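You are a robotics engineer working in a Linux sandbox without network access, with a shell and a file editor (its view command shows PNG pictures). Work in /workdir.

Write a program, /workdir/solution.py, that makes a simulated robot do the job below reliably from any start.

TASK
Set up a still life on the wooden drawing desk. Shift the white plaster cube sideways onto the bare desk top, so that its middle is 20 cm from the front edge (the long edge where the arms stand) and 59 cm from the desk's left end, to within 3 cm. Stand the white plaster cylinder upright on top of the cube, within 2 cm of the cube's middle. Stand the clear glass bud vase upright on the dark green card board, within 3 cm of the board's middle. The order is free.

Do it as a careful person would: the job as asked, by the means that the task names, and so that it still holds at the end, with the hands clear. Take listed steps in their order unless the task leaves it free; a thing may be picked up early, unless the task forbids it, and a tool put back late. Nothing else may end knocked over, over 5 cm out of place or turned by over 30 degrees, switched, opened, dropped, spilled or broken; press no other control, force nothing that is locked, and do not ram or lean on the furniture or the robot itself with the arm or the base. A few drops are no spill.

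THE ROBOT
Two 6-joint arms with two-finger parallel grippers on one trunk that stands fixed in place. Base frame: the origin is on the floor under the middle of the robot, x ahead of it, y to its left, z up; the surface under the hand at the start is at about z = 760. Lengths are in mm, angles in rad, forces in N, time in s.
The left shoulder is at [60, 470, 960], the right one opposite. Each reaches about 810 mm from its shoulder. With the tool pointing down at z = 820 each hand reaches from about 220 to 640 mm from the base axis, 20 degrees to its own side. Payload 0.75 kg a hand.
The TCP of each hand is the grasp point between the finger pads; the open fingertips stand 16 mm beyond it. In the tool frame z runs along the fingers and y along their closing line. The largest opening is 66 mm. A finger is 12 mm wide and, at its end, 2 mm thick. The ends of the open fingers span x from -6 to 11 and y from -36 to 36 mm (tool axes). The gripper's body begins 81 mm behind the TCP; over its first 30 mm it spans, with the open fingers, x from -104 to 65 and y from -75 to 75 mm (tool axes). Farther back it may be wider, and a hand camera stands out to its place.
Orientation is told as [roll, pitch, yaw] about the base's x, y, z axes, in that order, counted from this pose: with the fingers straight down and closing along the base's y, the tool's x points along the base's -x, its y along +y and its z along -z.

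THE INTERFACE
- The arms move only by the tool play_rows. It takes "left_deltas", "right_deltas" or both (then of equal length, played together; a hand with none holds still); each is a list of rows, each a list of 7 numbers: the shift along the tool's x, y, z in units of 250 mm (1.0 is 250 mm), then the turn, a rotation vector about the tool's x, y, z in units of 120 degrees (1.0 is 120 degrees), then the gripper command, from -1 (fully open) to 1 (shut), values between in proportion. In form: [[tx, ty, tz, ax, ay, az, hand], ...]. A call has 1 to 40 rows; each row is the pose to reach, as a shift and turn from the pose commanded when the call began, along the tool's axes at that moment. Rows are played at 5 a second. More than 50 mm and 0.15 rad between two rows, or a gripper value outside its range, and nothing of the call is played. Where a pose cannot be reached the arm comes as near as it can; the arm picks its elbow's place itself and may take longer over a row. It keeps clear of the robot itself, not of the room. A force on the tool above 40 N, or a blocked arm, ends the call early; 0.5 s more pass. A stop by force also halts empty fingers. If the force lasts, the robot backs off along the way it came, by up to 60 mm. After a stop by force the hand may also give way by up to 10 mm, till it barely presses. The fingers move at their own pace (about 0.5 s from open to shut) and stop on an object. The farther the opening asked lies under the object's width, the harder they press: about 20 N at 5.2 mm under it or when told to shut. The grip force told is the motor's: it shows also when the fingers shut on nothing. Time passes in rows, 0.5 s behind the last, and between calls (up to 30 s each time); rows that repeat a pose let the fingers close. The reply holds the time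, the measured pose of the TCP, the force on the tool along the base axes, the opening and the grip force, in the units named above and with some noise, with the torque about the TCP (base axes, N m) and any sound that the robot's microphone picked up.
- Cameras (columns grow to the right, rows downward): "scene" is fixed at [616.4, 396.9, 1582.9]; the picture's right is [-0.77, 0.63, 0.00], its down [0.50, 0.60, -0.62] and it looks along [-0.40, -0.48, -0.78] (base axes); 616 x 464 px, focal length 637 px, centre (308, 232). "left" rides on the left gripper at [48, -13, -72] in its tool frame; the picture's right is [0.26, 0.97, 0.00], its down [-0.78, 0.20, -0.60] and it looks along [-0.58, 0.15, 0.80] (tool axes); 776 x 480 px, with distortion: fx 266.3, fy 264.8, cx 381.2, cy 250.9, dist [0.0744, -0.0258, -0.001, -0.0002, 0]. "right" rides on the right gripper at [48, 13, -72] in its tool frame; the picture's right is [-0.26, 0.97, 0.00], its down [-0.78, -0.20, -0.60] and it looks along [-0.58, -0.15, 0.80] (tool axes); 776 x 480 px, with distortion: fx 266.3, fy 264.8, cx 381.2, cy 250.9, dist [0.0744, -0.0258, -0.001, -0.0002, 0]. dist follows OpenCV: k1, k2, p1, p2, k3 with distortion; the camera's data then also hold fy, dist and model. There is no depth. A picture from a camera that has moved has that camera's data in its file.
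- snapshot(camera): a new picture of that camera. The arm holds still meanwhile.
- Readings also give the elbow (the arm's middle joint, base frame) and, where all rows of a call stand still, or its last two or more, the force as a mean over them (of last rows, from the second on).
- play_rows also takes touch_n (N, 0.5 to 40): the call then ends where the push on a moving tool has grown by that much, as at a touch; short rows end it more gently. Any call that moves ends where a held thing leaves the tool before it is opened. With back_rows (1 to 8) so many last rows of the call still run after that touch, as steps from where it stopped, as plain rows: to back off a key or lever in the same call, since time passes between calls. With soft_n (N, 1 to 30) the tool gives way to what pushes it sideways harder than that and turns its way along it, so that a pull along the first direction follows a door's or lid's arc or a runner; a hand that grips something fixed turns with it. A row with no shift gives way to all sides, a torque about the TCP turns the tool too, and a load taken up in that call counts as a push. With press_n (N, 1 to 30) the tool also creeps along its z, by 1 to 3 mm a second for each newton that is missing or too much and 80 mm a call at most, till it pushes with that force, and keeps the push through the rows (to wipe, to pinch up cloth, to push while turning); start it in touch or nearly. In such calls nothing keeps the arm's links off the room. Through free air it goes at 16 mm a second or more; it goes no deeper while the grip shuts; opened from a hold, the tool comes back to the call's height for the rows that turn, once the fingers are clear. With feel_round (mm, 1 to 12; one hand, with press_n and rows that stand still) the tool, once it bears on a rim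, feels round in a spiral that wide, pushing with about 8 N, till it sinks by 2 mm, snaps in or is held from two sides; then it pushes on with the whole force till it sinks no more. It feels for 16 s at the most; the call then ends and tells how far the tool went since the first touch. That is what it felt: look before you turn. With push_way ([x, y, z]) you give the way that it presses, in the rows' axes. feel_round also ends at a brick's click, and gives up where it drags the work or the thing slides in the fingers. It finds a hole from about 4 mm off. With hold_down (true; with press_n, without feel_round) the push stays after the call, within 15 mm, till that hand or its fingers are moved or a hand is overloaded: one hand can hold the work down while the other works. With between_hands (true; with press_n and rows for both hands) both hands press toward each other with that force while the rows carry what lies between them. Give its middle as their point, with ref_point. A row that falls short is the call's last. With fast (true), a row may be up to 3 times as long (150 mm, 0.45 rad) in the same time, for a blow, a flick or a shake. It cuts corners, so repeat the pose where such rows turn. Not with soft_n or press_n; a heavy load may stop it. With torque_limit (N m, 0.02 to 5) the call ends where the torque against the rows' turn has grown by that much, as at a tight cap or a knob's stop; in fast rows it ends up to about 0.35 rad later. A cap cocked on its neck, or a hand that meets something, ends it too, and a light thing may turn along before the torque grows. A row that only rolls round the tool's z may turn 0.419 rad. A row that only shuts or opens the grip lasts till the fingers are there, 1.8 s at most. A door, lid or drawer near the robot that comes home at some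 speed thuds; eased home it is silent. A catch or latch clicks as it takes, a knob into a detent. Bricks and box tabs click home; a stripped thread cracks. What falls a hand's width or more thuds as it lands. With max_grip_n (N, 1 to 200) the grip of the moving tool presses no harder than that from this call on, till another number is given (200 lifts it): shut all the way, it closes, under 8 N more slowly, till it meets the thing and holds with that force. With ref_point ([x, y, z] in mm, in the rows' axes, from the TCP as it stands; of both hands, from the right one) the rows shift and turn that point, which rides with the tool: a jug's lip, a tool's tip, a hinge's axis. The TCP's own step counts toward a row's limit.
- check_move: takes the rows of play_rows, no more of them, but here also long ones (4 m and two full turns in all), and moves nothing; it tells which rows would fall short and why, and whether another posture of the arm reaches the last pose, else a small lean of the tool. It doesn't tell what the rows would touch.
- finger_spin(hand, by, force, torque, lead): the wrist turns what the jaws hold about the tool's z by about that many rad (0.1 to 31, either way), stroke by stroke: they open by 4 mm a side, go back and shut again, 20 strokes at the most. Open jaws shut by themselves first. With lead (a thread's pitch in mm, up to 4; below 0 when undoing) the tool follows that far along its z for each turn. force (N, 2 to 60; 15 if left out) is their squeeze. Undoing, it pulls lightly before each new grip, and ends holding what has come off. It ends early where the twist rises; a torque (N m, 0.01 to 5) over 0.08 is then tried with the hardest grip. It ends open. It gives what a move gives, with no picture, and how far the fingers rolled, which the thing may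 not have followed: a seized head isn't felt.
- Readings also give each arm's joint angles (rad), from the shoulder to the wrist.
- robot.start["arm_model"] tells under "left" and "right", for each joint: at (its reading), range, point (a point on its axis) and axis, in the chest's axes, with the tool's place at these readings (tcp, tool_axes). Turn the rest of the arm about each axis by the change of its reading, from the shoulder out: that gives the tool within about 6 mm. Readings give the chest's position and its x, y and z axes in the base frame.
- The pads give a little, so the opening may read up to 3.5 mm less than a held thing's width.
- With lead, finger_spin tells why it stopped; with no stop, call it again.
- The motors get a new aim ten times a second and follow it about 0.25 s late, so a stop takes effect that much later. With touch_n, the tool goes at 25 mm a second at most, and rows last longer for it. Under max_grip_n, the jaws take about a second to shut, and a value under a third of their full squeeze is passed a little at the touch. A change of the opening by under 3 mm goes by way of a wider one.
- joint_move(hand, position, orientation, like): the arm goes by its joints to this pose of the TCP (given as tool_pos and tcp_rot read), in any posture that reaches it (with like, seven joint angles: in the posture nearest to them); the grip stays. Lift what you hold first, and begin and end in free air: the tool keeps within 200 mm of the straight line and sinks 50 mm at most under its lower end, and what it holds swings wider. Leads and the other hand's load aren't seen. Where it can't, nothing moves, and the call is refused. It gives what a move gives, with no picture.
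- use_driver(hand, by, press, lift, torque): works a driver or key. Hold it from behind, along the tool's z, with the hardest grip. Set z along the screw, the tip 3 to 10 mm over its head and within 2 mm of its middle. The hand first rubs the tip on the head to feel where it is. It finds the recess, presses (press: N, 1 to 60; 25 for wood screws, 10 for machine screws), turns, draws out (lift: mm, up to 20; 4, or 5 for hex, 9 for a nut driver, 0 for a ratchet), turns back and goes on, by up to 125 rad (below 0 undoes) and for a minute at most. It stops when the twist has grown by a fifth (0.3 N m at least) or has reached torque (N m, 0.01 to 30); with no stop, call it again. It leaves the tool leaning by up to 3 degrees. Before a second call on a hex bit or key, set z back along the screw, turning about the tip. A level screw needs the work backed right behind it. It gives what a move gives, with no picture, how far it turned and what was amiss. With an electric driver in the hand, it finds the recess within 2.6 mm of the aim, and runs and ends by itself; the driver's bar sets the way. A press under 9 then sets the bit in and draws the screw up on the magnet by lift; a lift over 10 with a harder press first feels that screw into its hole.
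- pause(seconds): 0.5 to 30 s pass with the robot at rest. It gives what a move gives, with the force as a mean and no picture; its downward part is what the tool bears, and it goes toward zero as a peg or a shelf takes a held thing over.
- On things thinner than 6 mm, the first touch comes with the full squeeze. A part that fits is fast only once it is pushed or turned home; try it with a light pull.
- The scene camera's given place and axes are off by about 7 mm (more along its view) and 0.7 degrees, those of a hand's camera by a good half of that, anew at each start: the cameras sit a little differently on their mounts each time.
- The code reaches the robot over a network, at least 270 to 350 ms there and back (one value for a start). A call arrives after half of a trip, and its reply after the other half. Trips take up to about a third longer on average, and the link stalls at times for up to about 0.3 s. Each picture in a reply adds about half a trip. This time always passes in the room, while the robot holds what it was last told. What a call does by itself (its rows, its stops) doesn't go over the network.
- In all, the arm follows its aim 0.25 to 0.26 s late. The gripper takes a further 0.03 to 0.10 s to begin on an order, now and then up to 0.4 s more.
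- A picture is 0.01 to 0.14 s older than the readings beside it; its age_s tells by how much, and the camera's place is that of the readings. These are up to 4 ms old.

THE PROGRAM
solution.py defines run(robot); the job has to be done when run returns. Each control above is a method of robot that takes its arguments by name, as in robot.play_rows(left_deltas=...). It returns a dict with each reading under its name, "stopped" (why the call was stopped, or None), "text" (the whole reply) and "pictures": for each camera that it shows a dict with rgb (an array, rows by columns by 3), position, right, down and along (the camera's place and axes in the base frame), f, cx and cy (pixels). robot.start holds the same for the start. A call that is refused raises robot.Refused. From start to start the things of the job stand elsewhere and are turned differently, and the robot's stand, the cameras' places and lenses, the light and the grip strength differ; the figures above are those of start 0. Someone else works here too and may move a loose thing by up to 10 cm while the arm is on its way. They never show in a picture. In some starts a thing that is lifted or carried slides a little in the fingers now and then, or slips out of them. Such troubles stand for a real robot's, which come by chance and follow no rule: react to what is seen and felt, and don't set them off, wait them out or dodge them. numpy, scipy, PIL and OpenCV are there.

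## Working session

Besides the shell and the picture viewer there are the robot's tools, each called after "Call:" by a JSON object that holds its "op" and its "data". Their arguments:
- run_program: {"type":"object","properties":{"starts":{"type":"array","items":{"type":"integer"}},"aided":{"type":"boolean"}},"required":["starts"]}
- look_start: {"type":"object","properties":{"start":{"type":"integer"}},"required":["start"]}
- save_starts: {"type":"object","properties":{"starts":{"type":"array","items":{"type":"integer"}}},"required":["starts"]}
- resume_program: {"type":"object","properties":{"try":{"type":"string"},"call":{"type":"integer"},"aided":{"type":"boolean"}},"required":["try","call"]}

Start 0 reads:
time_s: 0.0
left_tool_pos: [274.1, 95.8, 1081.3]
left_tcp_rot: [0.01, 0.005, -0.002]
left_force: [-0.9, 0.8, 0.1]
left_ft_torque: [-0.01, -0.03, 0.02]
left_grip_width: 65.7
left_grip_force: 0.1
left_joint angles: [1.051, 0.271, 0.0, 1.14, 0.0, 1.744, 1.049]
left_elbow: [128.8, 349.6, 1232.7]
right_tool_pos: [302.9, -183.8, 1073.8]
right_tcp_rot: [-0.008, 0.007, 0.0]
right_force: [0.7, 0.8, 0.3]
right_ft_torque: [0.04, -0.03, 0.0]
right_grip_width: 65.9
right_grip_force: 0.0
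right_joint angles: [0.867, 0.063, 0.0, 1.447, 0.0, 1.642, 0.866]
right_elbow: [111.3, -410.9, 1256.0]
chest position: [-0.0, -0.0, 959.9]
chest axes: [[1.0, -0.0002, 0.0], [0.0002, 1.0, 0.0], [0.0, 0.0, 1.0]]
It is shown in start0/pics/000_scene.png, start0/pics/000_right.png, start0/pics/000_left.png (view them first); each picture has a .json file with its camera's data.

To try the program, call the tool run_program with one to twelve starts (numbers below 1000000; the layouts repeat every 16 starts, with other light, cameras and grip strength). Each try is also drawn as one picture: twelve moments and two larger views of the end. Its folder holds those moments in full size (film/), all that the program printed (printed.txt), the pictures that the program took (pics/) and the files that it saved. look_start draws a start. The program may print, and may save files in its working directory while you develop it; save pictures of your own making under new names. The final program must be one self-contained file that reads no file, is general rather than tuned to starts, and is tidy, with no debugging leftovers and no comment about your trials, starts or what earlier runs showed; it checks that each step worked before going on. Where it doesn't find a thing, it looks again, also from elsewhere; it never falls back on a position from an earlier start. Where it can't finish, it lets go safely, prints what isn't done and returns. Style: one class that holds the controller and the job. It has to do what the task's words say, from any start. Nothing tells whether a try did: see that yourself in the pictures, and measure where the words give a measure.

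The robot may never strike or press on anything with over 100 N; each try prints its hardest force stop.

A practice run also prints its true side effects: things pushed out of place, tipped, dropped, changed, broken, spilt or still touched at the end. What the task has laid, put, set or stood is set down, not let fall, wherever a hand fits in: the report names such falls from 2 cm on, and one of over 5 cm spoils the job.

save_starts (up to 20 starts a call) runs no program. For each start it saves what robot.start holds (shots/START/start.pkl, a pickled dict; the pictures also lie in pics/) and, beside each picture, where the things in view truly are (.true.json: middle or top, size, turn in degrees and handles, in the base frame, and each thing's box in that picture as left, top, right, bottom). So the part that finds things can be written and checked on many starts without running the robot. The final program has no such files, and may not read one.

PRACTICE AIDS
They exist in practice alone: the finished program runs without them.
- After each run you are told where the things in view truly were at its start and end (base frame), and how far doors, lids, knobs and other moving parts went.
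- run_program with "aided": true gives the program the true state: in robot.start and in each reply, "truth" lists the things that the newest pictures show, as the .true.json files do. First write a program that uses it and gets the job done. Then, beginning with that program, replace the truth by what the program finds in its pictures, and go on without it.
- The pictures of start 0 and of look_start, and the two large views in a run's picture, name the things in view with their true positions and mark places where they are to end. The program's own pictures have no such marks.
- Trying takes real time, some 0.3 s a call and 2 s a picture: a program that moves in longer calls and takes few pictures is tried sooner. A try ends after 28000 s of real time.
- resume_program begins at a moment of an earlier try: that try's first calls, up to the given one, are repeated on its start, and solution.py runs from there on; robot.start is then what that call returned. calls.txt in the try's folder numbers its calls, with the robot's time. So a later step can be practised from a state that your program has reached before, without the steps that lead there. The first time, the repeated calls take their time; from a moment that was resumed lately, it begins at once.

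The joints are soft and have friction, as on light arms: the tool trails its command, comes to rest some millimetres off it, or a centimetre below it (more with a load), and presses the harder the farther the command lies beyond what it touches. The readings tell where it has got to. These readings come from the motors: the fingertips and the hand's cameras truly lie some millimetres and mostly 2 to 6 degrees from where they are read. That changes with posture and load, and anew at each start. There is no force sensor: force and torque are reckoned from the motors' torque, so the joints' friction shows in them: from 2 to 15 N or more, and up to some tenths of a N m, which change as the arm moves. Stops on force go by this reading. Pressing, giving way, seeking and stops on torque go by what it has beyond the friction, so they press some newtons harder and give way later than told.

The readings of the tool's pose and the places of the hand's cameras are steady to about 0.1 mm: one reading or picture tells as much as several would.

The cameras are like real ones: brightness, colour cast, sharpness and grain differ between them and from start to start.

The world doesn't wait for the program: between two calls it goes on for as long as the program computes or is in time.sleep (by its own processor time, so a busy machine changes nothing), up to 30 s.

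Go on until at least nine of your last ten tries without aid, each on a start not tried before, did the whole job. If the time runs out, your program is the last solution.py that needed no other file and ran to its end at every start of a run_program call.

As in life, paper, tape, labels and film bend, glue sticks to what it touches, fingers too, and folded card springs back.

```bash
cd /workdir; ls -laR . | head -60; nproc; free -g; python3 -c "import cv2, numpy, scipy; print(cv2.__version__, numpy.__version__, scipy.__version__)"; python3 --version
```

```text
.:
total 16
drwxr-xr-x  4 agent agent 4096 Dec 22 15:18 .
drwxr-xr-x 22 root  root  4096 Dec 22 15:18 ..
drwxr-xr-x  2 agent agent 4096 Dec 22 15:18 pics
drwxr-xr-x  3 agent agent 4096 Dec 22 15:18 start0

./pics:
total 8
drwxr-xr-x 2 agent agent 4096 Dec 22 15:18 .
drwxr-xr-x 4 agent agent 4096 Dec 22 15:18 ..

./start0:
total 12
drwxr-xr-x 3 agent agent 4096 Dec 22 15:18 .
drwxr-xr-x 4 agent agent 4096 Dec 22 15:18 ..
drwxr-xr-x 2 agent agent 4096 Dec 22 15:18 pics

./start0/pics:
total 1288
drwxr-xr-x 2 agent agent   4096 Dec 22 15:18 .
drwxr-xr-x 3 agent agent   4096 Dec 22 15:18 ..
-rw-r--r-- 1 agent agent    273 Jan  1  1970 000_left.json
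-rw-r--r-- 1 agent agent 443798 Jan  1  1970 000_left.png
-rw-r--r-- 1 agent agent    277 Jan  1  1970 000_right.json
-rw-r--r-- 1 agent agent 454631 Jan  1  1970 000_right.png
-rw-r--r-- 1 agent agent    196 Jan  1  1970 000_scene.json
-rw-r--r-- 1 agent agent 394063 Jan  1  1970 000_scene.png
2
               total        used        free      shared  buff/cache   available
Mem:               3           0           3           0           0           3
Swap:              0           0           0
4.12.0 2.3.5 1.16.1
Python 3.13.15
```

View /workdir/start0/pics/000_scene.png

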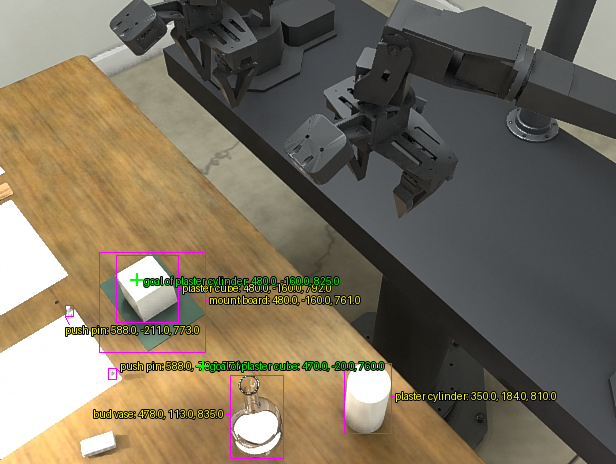

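View /workdir/start0/pics/000_right.png

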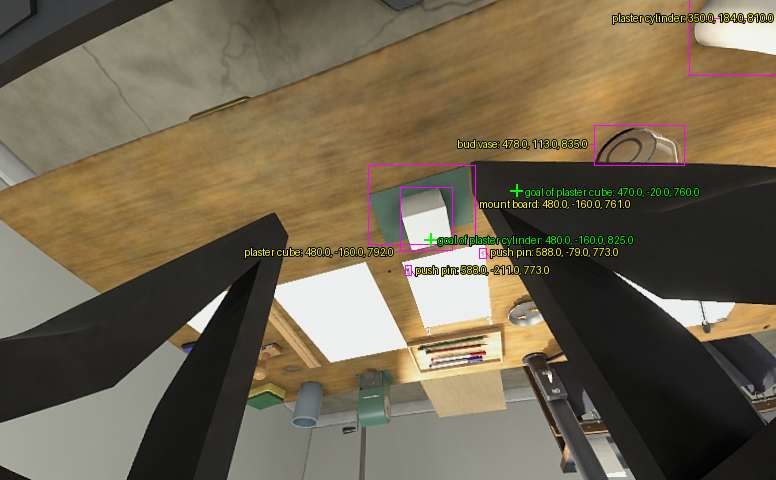

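View /workdir/start0/pics/000_left.png

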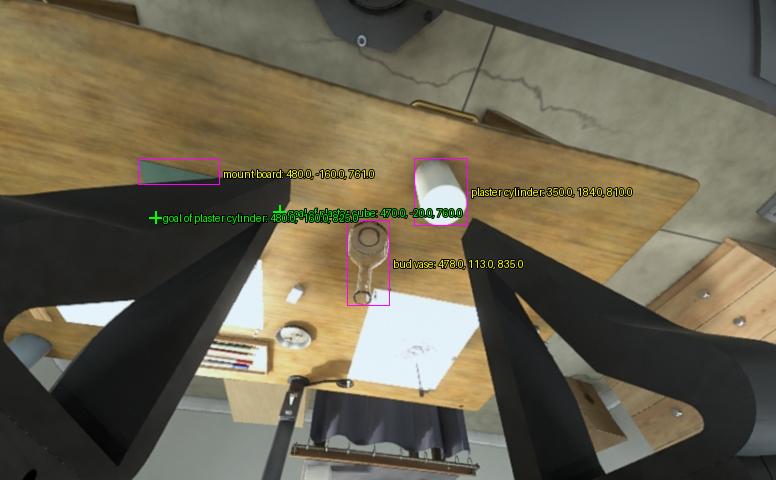

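Call:
{"op": "save_starts", "data": {"starts": [0,1,2,3,4,5,6,7,8,9,10,11,12,13,14,15]}}

```text
shots/0: start.pkl, pics/000_scene.true.json, pics/000_right.true.json, pics/000_left.true.json
shots/1: start.pkl, pics/000_scene.true.json, pics/000_right.true.json, pics/000_left.true.json
shots/2: start.pkl, pics/000_scene.true.json, pics/000_right.true.json, pics/000_left.true.json
shots/3: start.pkl, pics/000_scene.true.json, pics/000_right.true.json, pics/000_left.true.json
shots/4: start.pkl, pics/000_scene.true.json, pics/000_right.true.json, pics/000_left.true.json
shots/5: start.pkl, pics/000_scene.true.json, pics/000_right.true.json, pics/000_left.true.json
shots/6: start.pkl, pics/000_scene.true.json, pics/000_right.true.json, pics/000_left.true.json
shots/7: start.pkl, pics/000_scene.true.json, pics/000_right.true.json, pics/000_left.true.json
shots/8: start.pkl, pics/000_scene.true.json, pics/000_right.true.json, pics/000_left.true.json
shots/9: start.pkl, pics/000_scene.true.json, pics/000_right.true.json, pics/000_left.true.json
shots/10: start.pkl, pics/000_scene.true.json, pics/000_right.true.json, pics/000_left.true.json
shots/11: start.pkl, pics/000_scene.true.json, pics/000_right.true.json, pics/000_left.true.json
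shots/12: start.pkl, pics/000_scene.true.json, pics/000_right.true.json, pics/000_left.true.json
shots/13: start.pkl, pics/000_scene.true.json, pics/000_right.true.json, pics/000_left.true.json
shots/14: start.pkl, pics/000_scene.true.json, pics/000_right.true.json, pics/000_left.true.json
shots/15: start.pkl, pics/000_scene.true.json, pics/000_right.true.json, pics/000_left.true.json
```

```bash
cd /workdir; cat start0/pics/*.json
```

```text
{"position": [226.6, 82.2, 1152.9], "right": [-0.2538, 0.9671, 0.0129], "down": [0.7792, 0.1967, 0.5951], "along": [0.573, 0.1611, -0.8036], "f": 266.3, "cx": 381.2, "cy": 250.9, "fy": 264.8, "dist": [0.0744, -0.0258, -0.001, -0.0002, 0], "model": "radial", "age_s": 0.032}{"position": [256.2, -170.6, 1146.3], "right": [0.2552, 0.9669, -0.0104], "down": [0.7801, -0.1995, 0.593], "along": [0.5713, -0.1595, -0.8051], "f": 266.3, "cx": 381.2, "cy": 250.9, "fy": 264.8, "dist": [0.0744, -0.0258, -0.001, -0.0002, 0], "model": "radial", "age_s": 0.033}{"position": [616.4, 396.9, 1582.9], "right": [-0.7727, 0.6348, 0.0], "down": [0.4965, 0.6043, -0.6232], "along": [-0.3956, -0.4815, -0.7821], "f": 637.4, "cx": 308.0, "cy": 232.0, "age_s": 0.034}
```

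```bash
cd /workdir; ls shots/0/pics; cat shots/0/pics/000_scene.true.json; echo; cat shots/0/pics/000_left.true.json; echo; python3 -c "
import pickle
d=pickle.load(open('shots/0/start.pkl','rb'))
for k,v in d.items():
    if k=='pictures':
        for c,p in v.items(): print(c,{a:(b if a!='rgb' else b.shape) for a,b in p.items()})
    else: print(k,v)
"
```

```text
000_left.json
000_left.png
000_left.true.json
000_right.json
000_right.png
000_right.true.json
000_scene.json
000_scene.png
000_scene.true.json
{"time_s": 0.0, "things": [{"name": "plaster cube", "centre": [480.0, -160.0, 792.0], "size": [60.0, 60.0, 60.0], "yaw": -90.0, "tilt": 0, "foot_top_z": [762.0, 822.0], "box": [116, 255, 178, 322]}, {"name": "desk front strip", "top": [405.0, -115.0, 760.0], "size": [1240.0, 240.0], "yaw": -90.0}, {"name": "plaster cylinder", "centre": [350.0, 184.0, 810.0], "size": [54.0, 54.0, 100.0], "yaw": -174.0, "tilt": 0, "foot_top_z": [760.0, 860.0], "box": [344, 363, 391, 433]}, {"name": "bud vase", "centre": [478.0, 113.0, 835.0], "size": [69.0, 69.0, 150.0], "yaw": 112.0, "tilt": 0, "foot_top_z": [760.0, 910.0], "box": [230, 375, 283, 458]}, {"name": "mount board", "centre": [480.0, -160.0, 761.0], "size": [150.0, 100.0, 2.0], "yaw": -90.0, "tilt": 0, "foot_top_z": [760.0, 762.0], "box": [99, 252, 205, 352]}, {"name": "push pin", "centre": [588.0, -211.0, 773.0], "size": [10.0, 10.0, 24.0], "yaw": -90.0, "tilt": 0, "foot_top_z": [761.0, 785.0], "box": [65, 305, 73, 316]}, {"name": "push pin", "centre": [588.0, -79.0, 773.0], "size": [10.0, 10.0, 24.0], "yaw": -90.0, "tilt": 0, "foot_top_z": [761.0, 785.0], "box": [108, 368, 116, 379]}]}
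{"time_s": 0.0, "things": [{"name": "plaster cube", "centre": [480.0, -160.0, 792.0], "size": [60.0, 60.0, 60.0], "yaw": -90.0, "tilt": 0, "foot_top_z": [762.0, 822.0]}, {"name": "desk front strip", "top": [405.0, -115.0, 760.0], "size": [1240.0, 240.0], "yaw": -90.0}, {"name": "plaster cylinder", "centre": [350.0, 184.0, 810.0], "size": [54.0, 54.0, 100.0], "yaw": -174.0, "tilt": 0, "foot_top_z": [760.0, 860.0], "box": [414, 158, 467, 225]}, {"name": "bud vase", "centre": [478.0, 113.0, 835.0], "size": [69.0, 69.0, 150.0], "yaw": 112.0, "tilt": 0, "foot_top_z": [760.0, 910.0], "box": [347, 220, 389, 305]}, {"name": "mount board", "centre": [480.0, -160.0, 761.0], "size": [150.0, 100.0, 2.0], "yaw": -90.0, "tilt": 0, "foot_top_z": [760.0, 762.0], "box": [138, 159, 219, 184]}, {"name": "push pin", "centre": [588.0, -211.0, 773.0], "size": [10.0, 10.0, 24.0], "yaw": -90.0, "tilt": 0, "foot_top_z": [761.0, 785.0]}, {"name": "push pin", "centre": [588.0, -79.0, 773.0], "size": [10.0, 10.0, 24.0], "yaw": -90.0, "tilt": 0, "foot_top_z": [761.0, 785.0]}]}
stopped None
text time_s: 0.0
left_tool_pos: [274.1, 95.8, 1081.3]
left_tcp_rot: [0.01, 0.005, -0.002]
left_force: [-0.9, 0.8, 0.1]
left_ft_torque: [-0.01, -0.03, 0.02]
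left_grip_width: 65.7
left_grip_force: 0.1
left_joint angles: [1.051, 0.271, 0.0, 1.14, 0.0, 1.744, 1.049]
left_elbow: [128.8, 349.6, 1232.7]
right_tool_pos: [302.9, -183.8, 1073.8]
right_tcp_rot: [-0.008, 0.007, 0.0]
right_force: [0.7, 0.8, 0.3]
right_ft_torque: [0.04, -0.03, 0.0]
right_grip_width: 65.9
right_grip_force: 0.0
right_joint angles: [0.867, 0.063, 0.0, 1.447, 0.0, 1.642, 0.866]
right_elbow: [111.3, -410.9, 1256.0]
chest position: [-0.0, -0.0, 959.9]
chest axes: [[1.0, -0.0002, 0.0], [0.0002, 1.0, 0.0], [0.0, 0.0, 1.0]]
time_s 0.0
left_tool_pos [274.1, 95.8, 1081.3]
left_tcp_rot [0.01, 0.005, -0.002]
left_force [-0.9, 0.8, 0.1]
left_ft_torque [-0.01, -0.03, 0.02]
left_grip_width 65.7
left_grip_force 0.1
left_joint angles [1.051, 0.271, 0.0, 1.14, 0.0, 1.744, 1.049]
left_elbow [128.8, 349.6, 1232.7]
right_tool_pos [302.9, -183.8, 1073.8]
right_tcp_rot [-0.008, 0.007, 0.0]
right_force [0.7, 0.8, 0.3]
right_ft_torque [0.04, -0.03, 0.0]
right_grip_width 65.9
right_grip_force 0.0
right_joint angles [0.867, 0.063, 0.0, 1.447, 0.0, 1.642, 0.866]
right_elbow [111.3, -410.9, 1256.0]
chest position [-0.0, -0.0, 959.9]
chest axes [[1.0, -0.0002, 0.0], [0.0002, 1.0, 0.0], [0.0, 0.0, 1.0]]
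scene {'position': array([ 616.4,  396.9, 1582.9]), 'right': array([-0.7727,  0.6348,  0.    ]), 'down': array([ 0.4965,  0.6043, -0.6232]), 'along': array([-0.3956, -0.4815, -0.7821]), 'f': 637.4, 'cx': 308.0, 'cy': 232.0, 'age_s': 0.034, 'rgb': (464, 616, 3)}
right {'position': array([ 256.2, -170.6, 1146.3]), 'right': array([ 0.2552,  0.9669, -0.0104]), 'down': array([ 0.7801, -0.1995,  0.593 ]), 'along': array([ 0.5713, -0.1595, -0.8051]), 'f': 266.3, 'cx': 381.2, 'cy': 250.9, 'fy': 264.8, 'dist': array([ 0.0744, -0.0258, -0.001 , -0.0002,  0.    ]), 'model': 'radial', 'age_s': 0.033, 'rgb': (480, 776, 3)}
left {'position': array([ 226.6,   82.2, 1152.9]), 'right': array([-0.2538,  0.9671,  0.0129]), 'down': array([0.7792, 0.1967, 0.5951]), 'along': array([ 0.573 ,  0.1611, -0.8036]), 'f': 266.3, 'cx': 381.2, 'cy': 250.9, 'fy': 264.8, 'dist': array([ 0.0744, -0.0258, -0.001 , -0.0002,  0.    ]), 'model': 'radial', 'age_s': 0.032, 'rgb': (480, 776, 3)}
arm_model {'left': {'at': [1.05156, 0.2707, 0.0, 1.14022, 0.0, 1.74358, 1.04894], 'range': [[-3.05433, 3.05433], [-1.81514, 1.22173], [0.0, 0.0], [0.03491, 3.10669], [-3.05433, 3.05433], [-1.8326, 2.19911], [-3.05433, 3.05433]], 'point': [[60.0, 470.0, -48.0], [60.0, 470.0, 0.0], [60.0, 470.0, 0.0], [128.3, 350.5, 273.2], [226.3, 179.1, 305.0], [275.3, 93.4, 320.9], [274.6, 94.6, 216.2]], 'axis': [[0.0, 0.0, -1.0], [0.8682, 0.4963, 0.0], [0.0, 0.0, 0.0], [0.8682, 0.4963, 0.0], [-0.4899, 0.8571, -0.1592], [0.8682, 0.4963, 0.0001], [0.0063, -0.0112, 0.9999]], 'slides': [False, False, False, False, False, False, False], 'tcp': [274.1, 95.7, 121.2], 'tool_axes': [[-1.0, 0.0018, 0.0056], [0.0018, 0.9999, 0.0112], [-0.0055, 0.0112, -0.9999]]}, 'right': {'at': [0.86708, 0.06353, 0.0, 1.44758, 0.00017, 1.64305, 0.86516], 'range':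 [[-3.05433, 3.05433], [-1.81514, 1.22173], [0.0, 0.0], [0.03491, 3.10669], [-3.05433, 3.05433], [-1.8326, 2.19911], [-3.05433, 3.05433]], 'point': [[60.0, -470.0, -48.1], [60.0, -470.0, 0.0], [60.0, -470.0, 0.0], [110.8, -410.1, 295.6], [240.0, -257.9, 307.5], [304.6, -181.8, 313.5], [303.7, -182.8, 208.8]], 'axis': [[0.0, 0.0, 1.0], [-0.7625, 0.647, 0.0], [0.0, 0.0, 0.0], [-0.7625, 0.647, 0.0], [0.6459, 0.7611, 0.0596], [-0.7625, 0.647, 0.0003], [-0.0084, -0.0095, -0.9999]], 'slides': [False, False, False, False, False, False, False], 'tcp': [303.0, -183.7, 113.8], 'tool_axes': [[-1.0, -0.0011, 0.0076], [-0.0011, 1.0, -0.0095], [-0.0076, -0.0095, -0.9999]]}}
```

```bash
cd /workdir; mkdir -p dev view; cat > dev/summ.py <<'E'
import json,pickle,sys,numpy as np,cv2
for s in range(16):
    d=pickle.load(open(f'shots/{s}/start.pkl','rb'))
    t=json.load(open(f'shots/{s}/pics/000_scene.true.json'))
    print('--',s,'L',d['left_tool_pos'],d['left_tcp_rot'],'R',d['right_tool_pos'],d['right_tcp_rot'],'chest',d['chest position'],'cam',d['pictures']['scene']['position'],d['pictures']['scene']['along'],d['pictures']['scene']['f'],d['pictures']['scene']['rgb'].shape, d['pictures']['left']['f'],d['pictures']['left']['rgb'].shape)
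    for th in t['things']:
        print('   ',th['name'],th.get('centre',th.get('top')),th['size'],th['yaw'],th.get('box'))
E
python3 dev/summ.py
python3 -c "
import pickle,numpy as np,cv2
for cam in ['scene','left','right']:
  for k in range(2):
    ims=[pickle.load(open(f'shots/{s}/start.pkl','rb'))['pictures'][cam]['rgb'] for s in range(8*k,8*k+8)]
    ims=[cv2.resize(i,(616,464) if cam=='scene' else (646,400)) for i in ims]
    ims.append(ims[0]*0)
    m=np.vstack([np.hstack(ims[3*r:3*r+3]) for r in range(3)])
    cv2.imwrite(f'view/{cam}{k}.png',m[:,:,::-1])
"
```

```text
-- 0 L [274.1, 95.8, 1081.3] [0.01, 0.005, -0.002] R [302.9, -183.8, 1073.8] [-0.008, 0.007, 0.0] chest [-0.0, -0.0, 959.9] cam [ 616.4  396.9 1582.9] [-0.3956 -0.4815 -0.7821] 637.4 (464, 616, 3) 266.3 (480, 776, 3)
    plaster cube [480.0, -160.0, 792.0] [60.0, 60.0, 60.0] -90.0 [116, 255, 178, 322]
    desk front strip [405.0, -115.0, 760.0] [1240.0, 240.0] -90.0 None
    plaster cylinder [350.0, 184.0, 810.0] [54.0, 54.0, 100.0] -174.0 [344, 363, 391, 433]
    bud vase [478.0, 113.0, 835.0] [69.0, 69.0, 150.0] 112.0 [230, 375, 283, 458]
    mount board [480.0, -160.0, 761.0] [150.0, 100.0, 2.0] -90.0 [99, 252, 205, 352]
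    push pin [588.0, -211.0, 773.0] [10.0, 10.0, 24.0] -90.0 [65, 305, 73, 316]
    push pin [588.0, -79.0, 773.0] [10.0, 10.0, 24.0] -90.0 [108, 368, 116, 379]
-- 1 L [280.5, 73.5, 1058.5] [0.012, 0.005, -0.002] R [261.2, -125.6, 1071.5] [-0.011, 0.005, 0.002] chest [0.0, 0.1, 960.0] cam [ 981.3  313.8 1334.2] [-0.7498 -0.4229 -0.5088] 637.4 (464, 616, 3) 266.3 (480, 776, 3)
    plaster cube [480.0, -160.0, 792.0] [60.0, 60.0, 60.0] -90.0 [148, 286, 216, 358]
    desk front strip [405.0, -115.0, 760.0] [1240.0, 240.0] -90.0 None
    plaster cylinder [384.0, 106.0, 810.0] [54.0, 54.0, 100.0] 166.0 [374, 288, 422, 377]
    bud vase [525.0, 202.0, 835.0] [69.0, 69.0, 150.0] -16.0 [394, 359, 463, 464]
    mount board [480.0, -160.0, 761.0] [150.0, 100.0, 2.0] -90.0 [118, 317, 252, 382]
    push pin [605.0, 154.0, 773.0] [10.0, 10.0, 24.0] -90.0 None
    push pin [588.0, -79.0, 773.0] [10.0, 10.0, 24.0] -90.0 [176, 397, 185, 414]
-- 2 L [274.4, 94.6, 1059.3] [0.011, 0.005, -0.002] R [330.1, -128.0, 1044.7] [-0.009, 0.007, 0.0] chest [-0.3, -0.0, 960.0] cam [ 915.8  325.8 1822.1] [-0.528  -0.2796 -0.8019] 637.4 (464, 616, 3) 266.3 (480, 776, 3)
    plaster cube [430.0, -110.0, 792.0] [60.0, 60.0, 60.0] -90.0 [208, 261, 255, 313]
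    desk front strip [355.0, -65.0, 760.0] [1240.0, 240.0] -90.0 None
    plaster cylinder [329.0, 142.0, 810.0] [54.0, 54.0, 100.0] -12.0 [360, 268, 393, 321]
    bud vase [543.0, 133.0, 835.0] [69.0, 69.0, 150.0] 112.0 [298, 358, 338, 420]
    mount board [430.0, -110.0, 761.0] [150.0, 100.0, 2.0] -90.0 [187, 261, 280, 332]
    push pin [538.0, -161.0, 773.0] [10.0, 10.0, 24.0] -90.0 [176, 321, 182, 328]
    push pin [538.0, -29.0, 773.0] [10.0, 10.0, 24.0] -90.0 [237, 351, 242, 359]
    push pin [555.0, 203.0, 773.0] [10.0, 10.0, 24.0] -90.0 [349, 419, 354, 427]Traceback (most recent call last):
  File "/workdir/dev/summ.py", line 7, in <module>
    print('   ',th['name'],th.get('centre',th.get('top')),th['size'],th['yaw'],th.get('box'))
                                                          ~~^^^^^^^^
KeyError: 'size'
```

View /workdir/view/scene0.png

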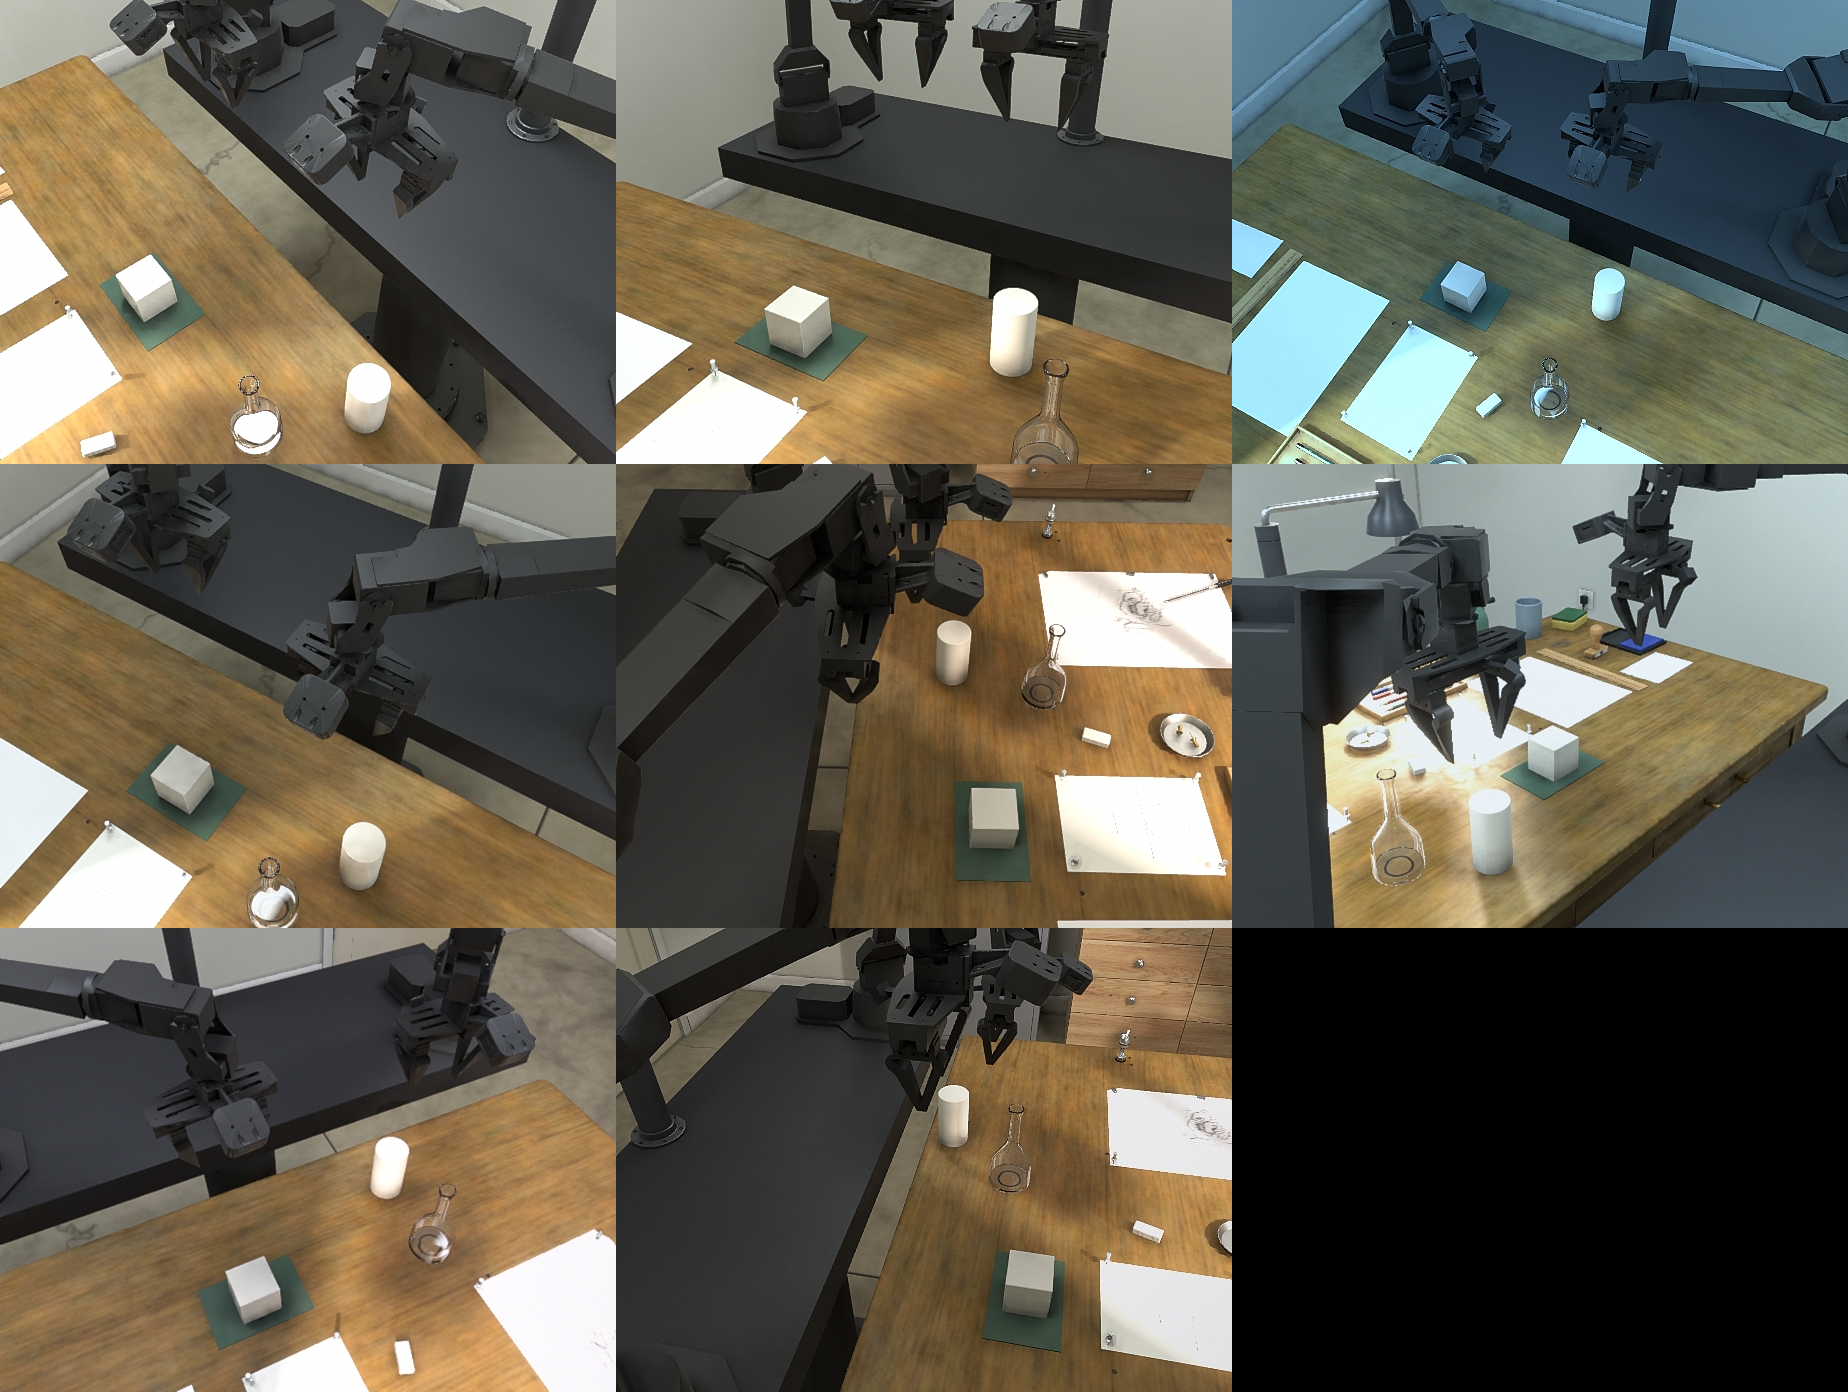

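View /workdir/view/scene1.png

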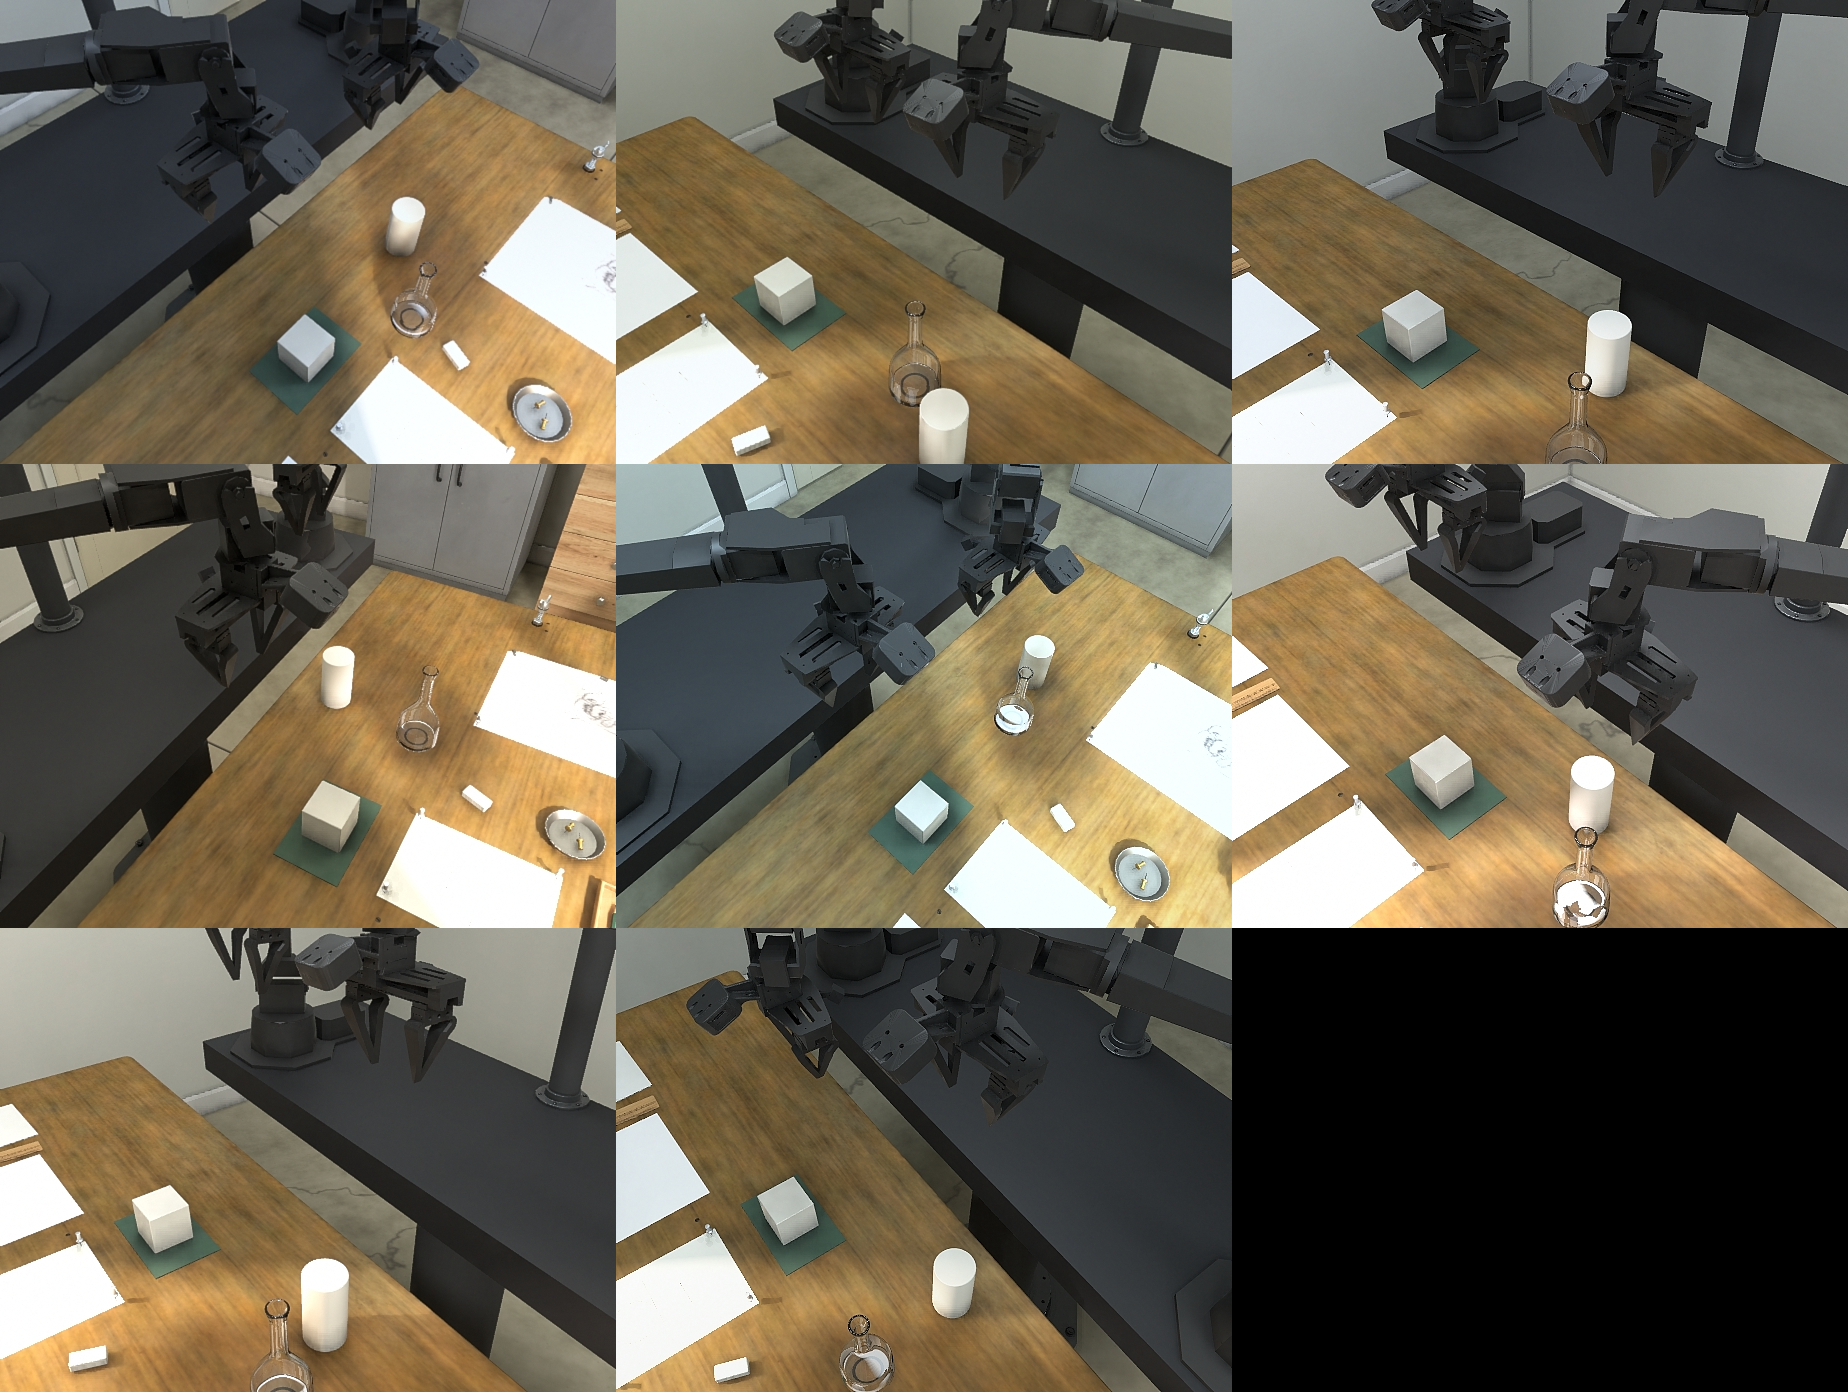

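```bash
cd /workdir; cat > dev/summ.py <<'E'
import json,pickle,sys,numpy as np,cv2
names=set()
for s in map(int,sys.argv[1:]):
    d=pickle.load(open(f'shots/{s}/start.pkl','rb'))
    t=json.load(open(f'shots/{s}/pics/000_scene.true.json'))
    print('--',s,'L',d['left_tool_pos'],'R',d['right_tool_pos'],'cam',d['pictures']['scene']['position'],d['pictures']['scene']['f'], d['pictures']['left']['f'])
    o=''
    for th in t['things']:
        if th['name'] in('plaster cube','desk front strip','plaster cylinder','bud vase','mount board'):
            o+=f" {th['name'].split()[1]} {[int(x) for x in th.get('centre',th.get('top'))]} {[int(x) for x in th['size']] if th['name']!='mount board' else ''} {th['yaw'] if th['name'].split()[1] in ('cube','front','board') else ''}"
        elif th['name']!='push pin': names.add(json.dumps(th))
    print(o)
for n in names: print(n)
E
python3 dev/summ.py $(seq 0 15)
```

```text
-- 0 L [274.1, 95.8, 1081.3] R [302.9, -183.8, 1073.8] cam [ 616.4  396.9 1582.9] 637.4 266.3
 cube [480, -160, 792] [60, 60, 60] -90.0 front [405, -115, 760] [1240, 240] -90.0 cylinder [350, 184, 810] [54, 54, 100]  vase [478, 113, 835] [69, 69, 150]  board [480, -160, 761]  -90.0
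-- 1 L [280.5, 73.5, 1058.5] R [261.2, -125.6, 1071.5] cam [ 981.3  313.8 1334.2] 637.4 266.3
 cube [480, -160, 792] [60, 60, 60] -90.0 front [405, -115, 760] [1240, 240] -90.0 cylinder [384, 106, 810] [54, 54, 100]  vase [525, 202, 835] [69, 69, 150]  board [480, -160, 761]  -90.0
-- 2 L [274.4, 94.6, 1059.3] R [330.1, -128.0, 1044.7] cam [ 915.8  325.8 1822.1] 637.4 266.3
 cube [430, -110, 792] [60, 60, 60] -90.0 front [355, -65, 760] [1240, 240] -90.0 cylinder [329, 142, 810] [54, 54, 100]  vase [543, 133, 835] [69, 69, 150]  board [430, -110, 761]  -90.0
-- 3 L [338.5, 104.6, 1004.0] R [318.2, -155.5, 1083.0] cam [ 700.8  259.7 1563.8] 606.1 266.3
 cube [430, -110, 792] [60, 60, 60] -90.0 front [355, -65, 760] [1240, 240] -90.0 cylinder [403, 168, 810] [54, 54, 100]  vase [508, 98, 835] [69, 69, 150]  board [430, -110, 761]  -90.0
-- 4 L [325.6, 139.9, 1004.5] R [274.9, -92.6, 1073.6] cam [ 343.  -481.2 1517.3] 587.0 266.3
 cube [430, -110, 792] [60, 60, 60] -90.0 front [355, -65, 760] [1240, 240] -90.0 cylinder [377, 176, 810] [54, 54, 100]  vase [525, 134, 835] [69, 69, 150]  board [430, -110, 761]  -90.0
-- 5 L [328.9, 130.6, 1003.6] R [309.5, -171.4, 1051.7] cam [-132.2  504.9 1336.3] 637.4 266.3
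 cube [480, -160, 792] [60, 60, 60] -90.0 front [405, -115, 760] [1240, 240] -90.0 cylinder [382, 65, 810] [54, 54, 100]  vase [462, 161, 835] [69, 69, 150]  board [480, -160, 761]  -90.0
-- 6 L [364.0, 206.7, 1031.9] R [337.9, -105.0, 1003.6] cam [ 790.  -184.8 1520.6] 541.4 266.3
 cube [430, -110, 792] [60, 60, 60] -90.0 front [355, -65, 760] [1240, 240] -90.0 cylinder [328, 174, 810] [54, 54, 100]  vase [462, 178, 835] [69, 69, 150]  board [430, -110, 761]  -90.0
-- 7 L [340.9, 94.7, 1004.1] R [305.6, -179.5, 1110.3] cam [ 412.5 -661.8 1421.9] 580.6 266.3
 cube [430, -160, 792] [60, 60, 60] -90.0 front [355, -115, 760] [1240, 240] -90.0 cylinder [268, 172, 810] [54, 54, 100]  vase [382, 75, 835] [69, 69, 150]  board [430, -160, 761]  -90.0
-- 8 L [340.0, 100.1, 1038.7] R [314.3, -164.2, 1058.5] cam [ 653.9 -404.5 1528.6] 534.3 266.3
 cube [430, -160, 792] [60, 60, 60] -90.0 front [355, -115, 760] [1240, 240] -90.0 cylinder [411, 111, 810] [54, 54, 100]  vase [513, 2, 835] [69, 69, 150]  board [430, -160, 761]  -90.0
-- 9 L [344.5, 83.0, 1042.2] R [320.4, -149.9, 1042.9] cam [ 805.8  418.4 1427.3] 610.5 266.3
 cube [480, -160, 792] [60, 60, 60] -90.0 front [405, -115, 760] [1240, 240] -90.0 cylinder [505, 174, 810] [54, 54, 100]  vase [454, 80, 835] [69, 69, 150]  board [480, -160, 761]  -90.0
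-- 10 L [332.6, 123.4, 1052.1] R [317.2, -157.2, 1082.0] cam [ 842.1  467.8 1368.8] 637.4 266.3
 cube [480, -110, 792] [60, 60, 60] -90.0 front [405, -65, 760] [1240, 240] -90.0 cylinder [359, 129, 810] [54, 54, 100]  vase [494, 193, 835] [69, 69, 150]  board [480, -110, 761]  -90.0
-- 11 L [259.8, 129.6, 1100.6] R [325.1, -139.9, 1052.4] cam [ 604.2 -516.  1433.3] 544.0 266.3
 cube [430, -110, 792] [60, 60, 60] -90.0 front [355, -65, 760] [1240, 240] -90.0 cylinder [312, 140, 810] [54, 54, 100]  vase [474, 121, 835] [69, 69, 150]  board [430, -110, 761]  -90.0
-- 12 L [338.0, 106.7, 1003.8] R [313.2, -164.7, 1053.0] cam [ 635.  -375.2 1569.1] 507.0 266.3
 cube [430, -160, 792] [60, 60, 60] -90.0 front [355, -115, 760] [1240, 240] -90.0 cylinder [395, 194, 810] [54, 54, 100]  vase [427, 93, 835] [69, 69, 150]  board [430, -160, 761]  -90.0
-- 13 L [349.0, 60.7, 1002.3] R [345.4, -235.7, 1073.5] cam [ 708.7  332.1 1477.6] 637.4 266.3
 cube [430, -160, 792] [60, 60, 60] -90.0 front [355, -115, 760] [1240, 240] -90.0 cylinder [323, 17, 810] [54, 54, 100]  vase [422, 97, 835] [69, 69, 150]  board [430, -160, 761]  -90.0
-- 14 L [277.9, 82.9, 1075.6] R [302.6, -184.0, 1105.1] cam [ 723.2  545.8 1369.9] 637.4 266.3
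 cube [480, -160, 792] [60, 60, 60] -90.0 front [405, -115, 760] [1240, 240] -90.0 cylinder [404, 125, 810] [54, 54, 100]  vase [500, 176, 835] [69, 69, 150]  board [480, -160, 761]  -90.0
-- 15 L [260.6, 127.7, 1090.3] R [333.3, -119.1, 1003.6] cam [ 556.4  450.  1561.2] 608.0 266.3
 cube [430, -60, 792] [60, 60, 60] -90.0 front [355, -15, 760] [1240, 240] -90.0 cylinder [311, 182, 810] [54, 54, 100]  vase [458, 196, 835] [69, 69, 150]  board [430, -60, 761]  -90.0
{"name": "pencil study sheet", "centre": [635.0, -95.0, 760.0], "corners": [[740.0, -169.0, 760.0], [740.0, -21.0, 760.0], [530.0, -21.0, 760.0], [530.0, -169.0, 760.0]], "top_z": 760.0, "own_corners": [[530.0, -21.0, 760.0], [530.0, -169.0, 760.0], [740.0, -169.0, 760.0], [740.0, -21.0, 760.0]], "lies_open": 1.0, "box": [242, 408, 368, 464]}
{"name": "pencil study sheet", "centre": [635.0, -145.0, 760.0], "corners": [[740.0, -219.0, 760.0], [740.0, -71.0, 760.0], [530.0, -71.0, 760.0], [530.0, -219.0, 760.0]], "top_z": 760.0, "own_corners": [[530.0, -71.0, 760.0], [530.0, -219.0, 760.0], [740.0, -219.0, 760.0], [740.0, -71.0, 760.0]], "lies_open": 1.0, "box": [328, 356, 500, 464]}
{"name": "pencil study sheet", "centre": [635.0, -95.0, 760.0], "corners": [[740.0, -169.0, 760.0], [740.0, -21.0, 760.0], [530.0, -21.0, 760.0], [530.0, -169.0, 760.0]], "top_z": 760.0, "own_corners": [[530.0, -21.0, 760.0], [530.0, -169.0, 760.0], [740.0, -169.0, 760.0], [740.0, -21.0, 760.0]], "lies_open": 1.0, "box": [108, 325, 246, 461]}
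{"name": "eraser", "centre": [600.0, 45.0, 766.0], "size": [42.0, 20.0, 12.0], "yaw": -20.0, "tilt": 0, "foot_top_z": [760.0, 772.0], "box": [394, 413, 415, 446]}
{"name": "eraser", "centre": [600.0, 45.0, 766.0], "size": [42.0, 20.0, 12.0], "yaw": -20.0, "tilt": 0, "foot_top_z": [760.0, 772.0], "box": [244, 393, 270, 418]}
{"name": "block magnet", "centre": [563.0, 436.0, 763.0], "size": [15.0, 5.0, 6.0], "yaw": -66.0, "tilt": 0, "foot_top_z": [760.0, 766.0], "box": [595, 303, 603, 312]}
{"name": "eraser", "centre": [650.0, 45.0, 766.0], "size": [42.0, 20.0, 12.0], "yaw": -20.0, "tilt": 0, "foot_top_z": [760.0, 772.0]}
{"name": "pencil study sheet", "centre": [635.0, -45.0, 760.0], "corners": [[740.0, -119.0, 760.0], [740.0, 29.0, 760.0], [530.0, 29.0, 760.0], [530.0, -119.0, 760.0]], "top_z": 760.0, "own_corners": [[530.0, 29.0, 760.0], [530.0, -119.0, 760.0], [740.0, -119.0, 760.0], [740.0, 29.0, 760.0]], "lies_open": 1.0, "box": [0, 300, 143, 461]}
{"name": "spare sheet", "centre": [660.0, -285.0, 760.0], "corners": [[811.0, -386.0, 760.0], [806.0, -176.0, 760.0], [509.0, -184.0, 760.0], [514.0, -394.0, 760.0]], "top_z": 760.0, "own_corners": [[509.0, -184.0, 760.0], [514.0, -394.0, 760.0], [811.0, -386.0, 760.0], [806.0, -176.0, 760.0]], "lies_open": 1.0, "box": [0, 185, 94, 315]}
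{"name": "block magnet", "centre": [563.0, 386.0, 763.0], "size": [15.0, 5.0, 6.0], "yaw": -66.0, "tilt": 0, "foot_top_z": [760.0, 766.0]}
{"name": "eraser", "centre": [600.0, -5.0, 766.0], "size": [42.0, 20.0, 12.0], "yaw": -20.0, "tilt": 0, "foot_top_z": [760.0, 772.0], "box": [516, 293, 548, 315]}
{"name": "eraser", "centre": [600.0, -5.0, 766.0], "size": [42.0, 20.0, 12.0], "yaw": -20.0, "tilt": 0, "foot_top_z": [760.0, 772.0], "box": [442, 340, 469, 370]}
{"name": "eraser", "centre": [600.0, -5.0, 766.0], "size": [42.0, 20.0, 12.0], "yaw": -20.0, "tilt": 0, "foot_top_z": [760.0, 772.0], "box": [434, 340, 459, 368]}
{"name": "pen drawer", "centre": [426.0, 240.0, 665.0], "handles": [[222.0, 240.0, 674.0]], "moves": "slides", "axis": [-1.0, 0.0, 0.0], "now": 0.0, "shut_open": [0.0, 300.0]}
{"name": "eraser", "centre": [600.0, 95.0, 766.0], "size": [42.0, 20.0, 12.0], "yaw": -20.0, "tilt": 0, "foot_top_z": [760.0, 772.0], "box": [98, 429, 134, 455]}
{"name": "eraser", "centre": [600.0, 45.0, 766.0], "size": [42.0, 20.0, 12.0], "yaw": -20.0, "tilt": 0, "foot_top_z": [760.0, 772.0], "box": [465, 263, 495, 284]}
{"name": "pencil study sheet", "centre": [635.0, -145.0, 760.0], "corners": [[740.0, -219.0, 760.0], [740.0, -71.0, 760.0], [530.0, -71.0, 760.0], [530.0, -219.0, 760.0]], "top_z": 760.0, "own_corners": [[530.0, -71.0, 760.0], [530.0, -219.0, 760.0], [740.0, -219.0, 760.0], [740.0, -71.0, 760.0]], "lies_open": 1.0, "box": [331, 358, 515, 464]}
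{"name": "pencil study sheet", "centre": [635.0, -145.0, 760.0], "corners": [[740.0, -219.0, 760.0], [740.0, -71.0, 760.0], [530.0, -71.0, 760.0], [530.0, -219.0, 760.0]], "top_z": 760.0, "own_corners": [[530.0, -71.0, 760.0], [530.0, -219.0, 760.0], [740.0, -219.0, 760.0], [740.0, -71.0, 760.0]], "lies_open": 1.0, "box": [0, 337, 192, 464]}
{"name": "eraser", "centre": [650.0, -5.0, 766.0], "size": [42.0, 20.0, 12.0], "yaw": -20.0, "tilt": 0, "foot_top_z": [760.0, 772.0], "box": [116, 426, 155, 456]}
{"name": "tool drawer", "centre": [425.0, -320.0, 665.0], "handles": [[222.0, -320.0, 674.0]], "moves": "slides", "axis": [-1.0, 0.0, 0.0], "now": 0.0, "shut_open": [0.0, 300.0]}
{"name": "eraser", "centre": [650.0, -5.0, 766.0], "size": [42.0, 20.0, 12.0], "yaw": -20.0, "tilt": 0, "foot_top_z": [760.0, 772.0], "box": [176, 292, 194, 312]}
{"name": "pen drawer", "centre": [476.0, 190.0, 665.0], "handles": [[272.0, 190.0, 674.0]], "moves": "slides", "axis": [-1.0, 0.0, 0.0], "now": 0.0, "shut_open": [0.0, 300.0], "box": [309, 437, 343, 464]}
{"name": "pencil study sheet", "centre": [635.0, -95.0, 760.0], "corners": [[740.0, -169.0, 760.0], [740.0, -21.0, 760.0], [530.0, -21.0, 760.0], [530.0, -169.0, 760.0]], "top_z": 760.0, "own_corners": [[530.0, -21.0, 760.0], [530.0, -169.0, 760.0], [740.0, -169.0, 760.0], [740.0, -21.0, 760.0]], "lies_open": 1.0, "box": [19, 360, 192, 464]}
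{"name": "eraser", "centre": [600.0, 45.0, 766.0], "size": [42.0, 20.0, 12.0], "yaw": -20.0, "tilt": 0, "foot_top_z": [760.0, 772.0], "box": [461, 321, 492, 348]}
{"name": "eraser", "centre": [600.0, -5.0, 766.0], "size": [42.0, 20.0, 12.0], "yaw": -20.0, "tilt": 0, "foot_top_z": [760.0, 772.0]}
{"name": "pencil study sheet", "centre": [635.0, -95.0, 760.0], "corners": [[740.0, -169.0, 760.0], [740.0, -21.0, 760.0], [530.0, -21.0, 760.0], [530.0, -169.0, 760.0]], "top_z": 760.0, "own_corners": [[530.0, -21.0, 760.0], [530.0, -169.0, 760.0], [740.0, -169.0, 760.0], [740.0, -21.0, 760.0]], "lies_open": 1.0, "box": [377, 349, 563, 464]}
{"name": "eraser", "centre": [600.0, 45.0, 766.0], "size": [42.0, 20.0, 12.0], "yaw": -20.0, "tilt": 0, "foot_top_z": [760.0, 772.0]}
```

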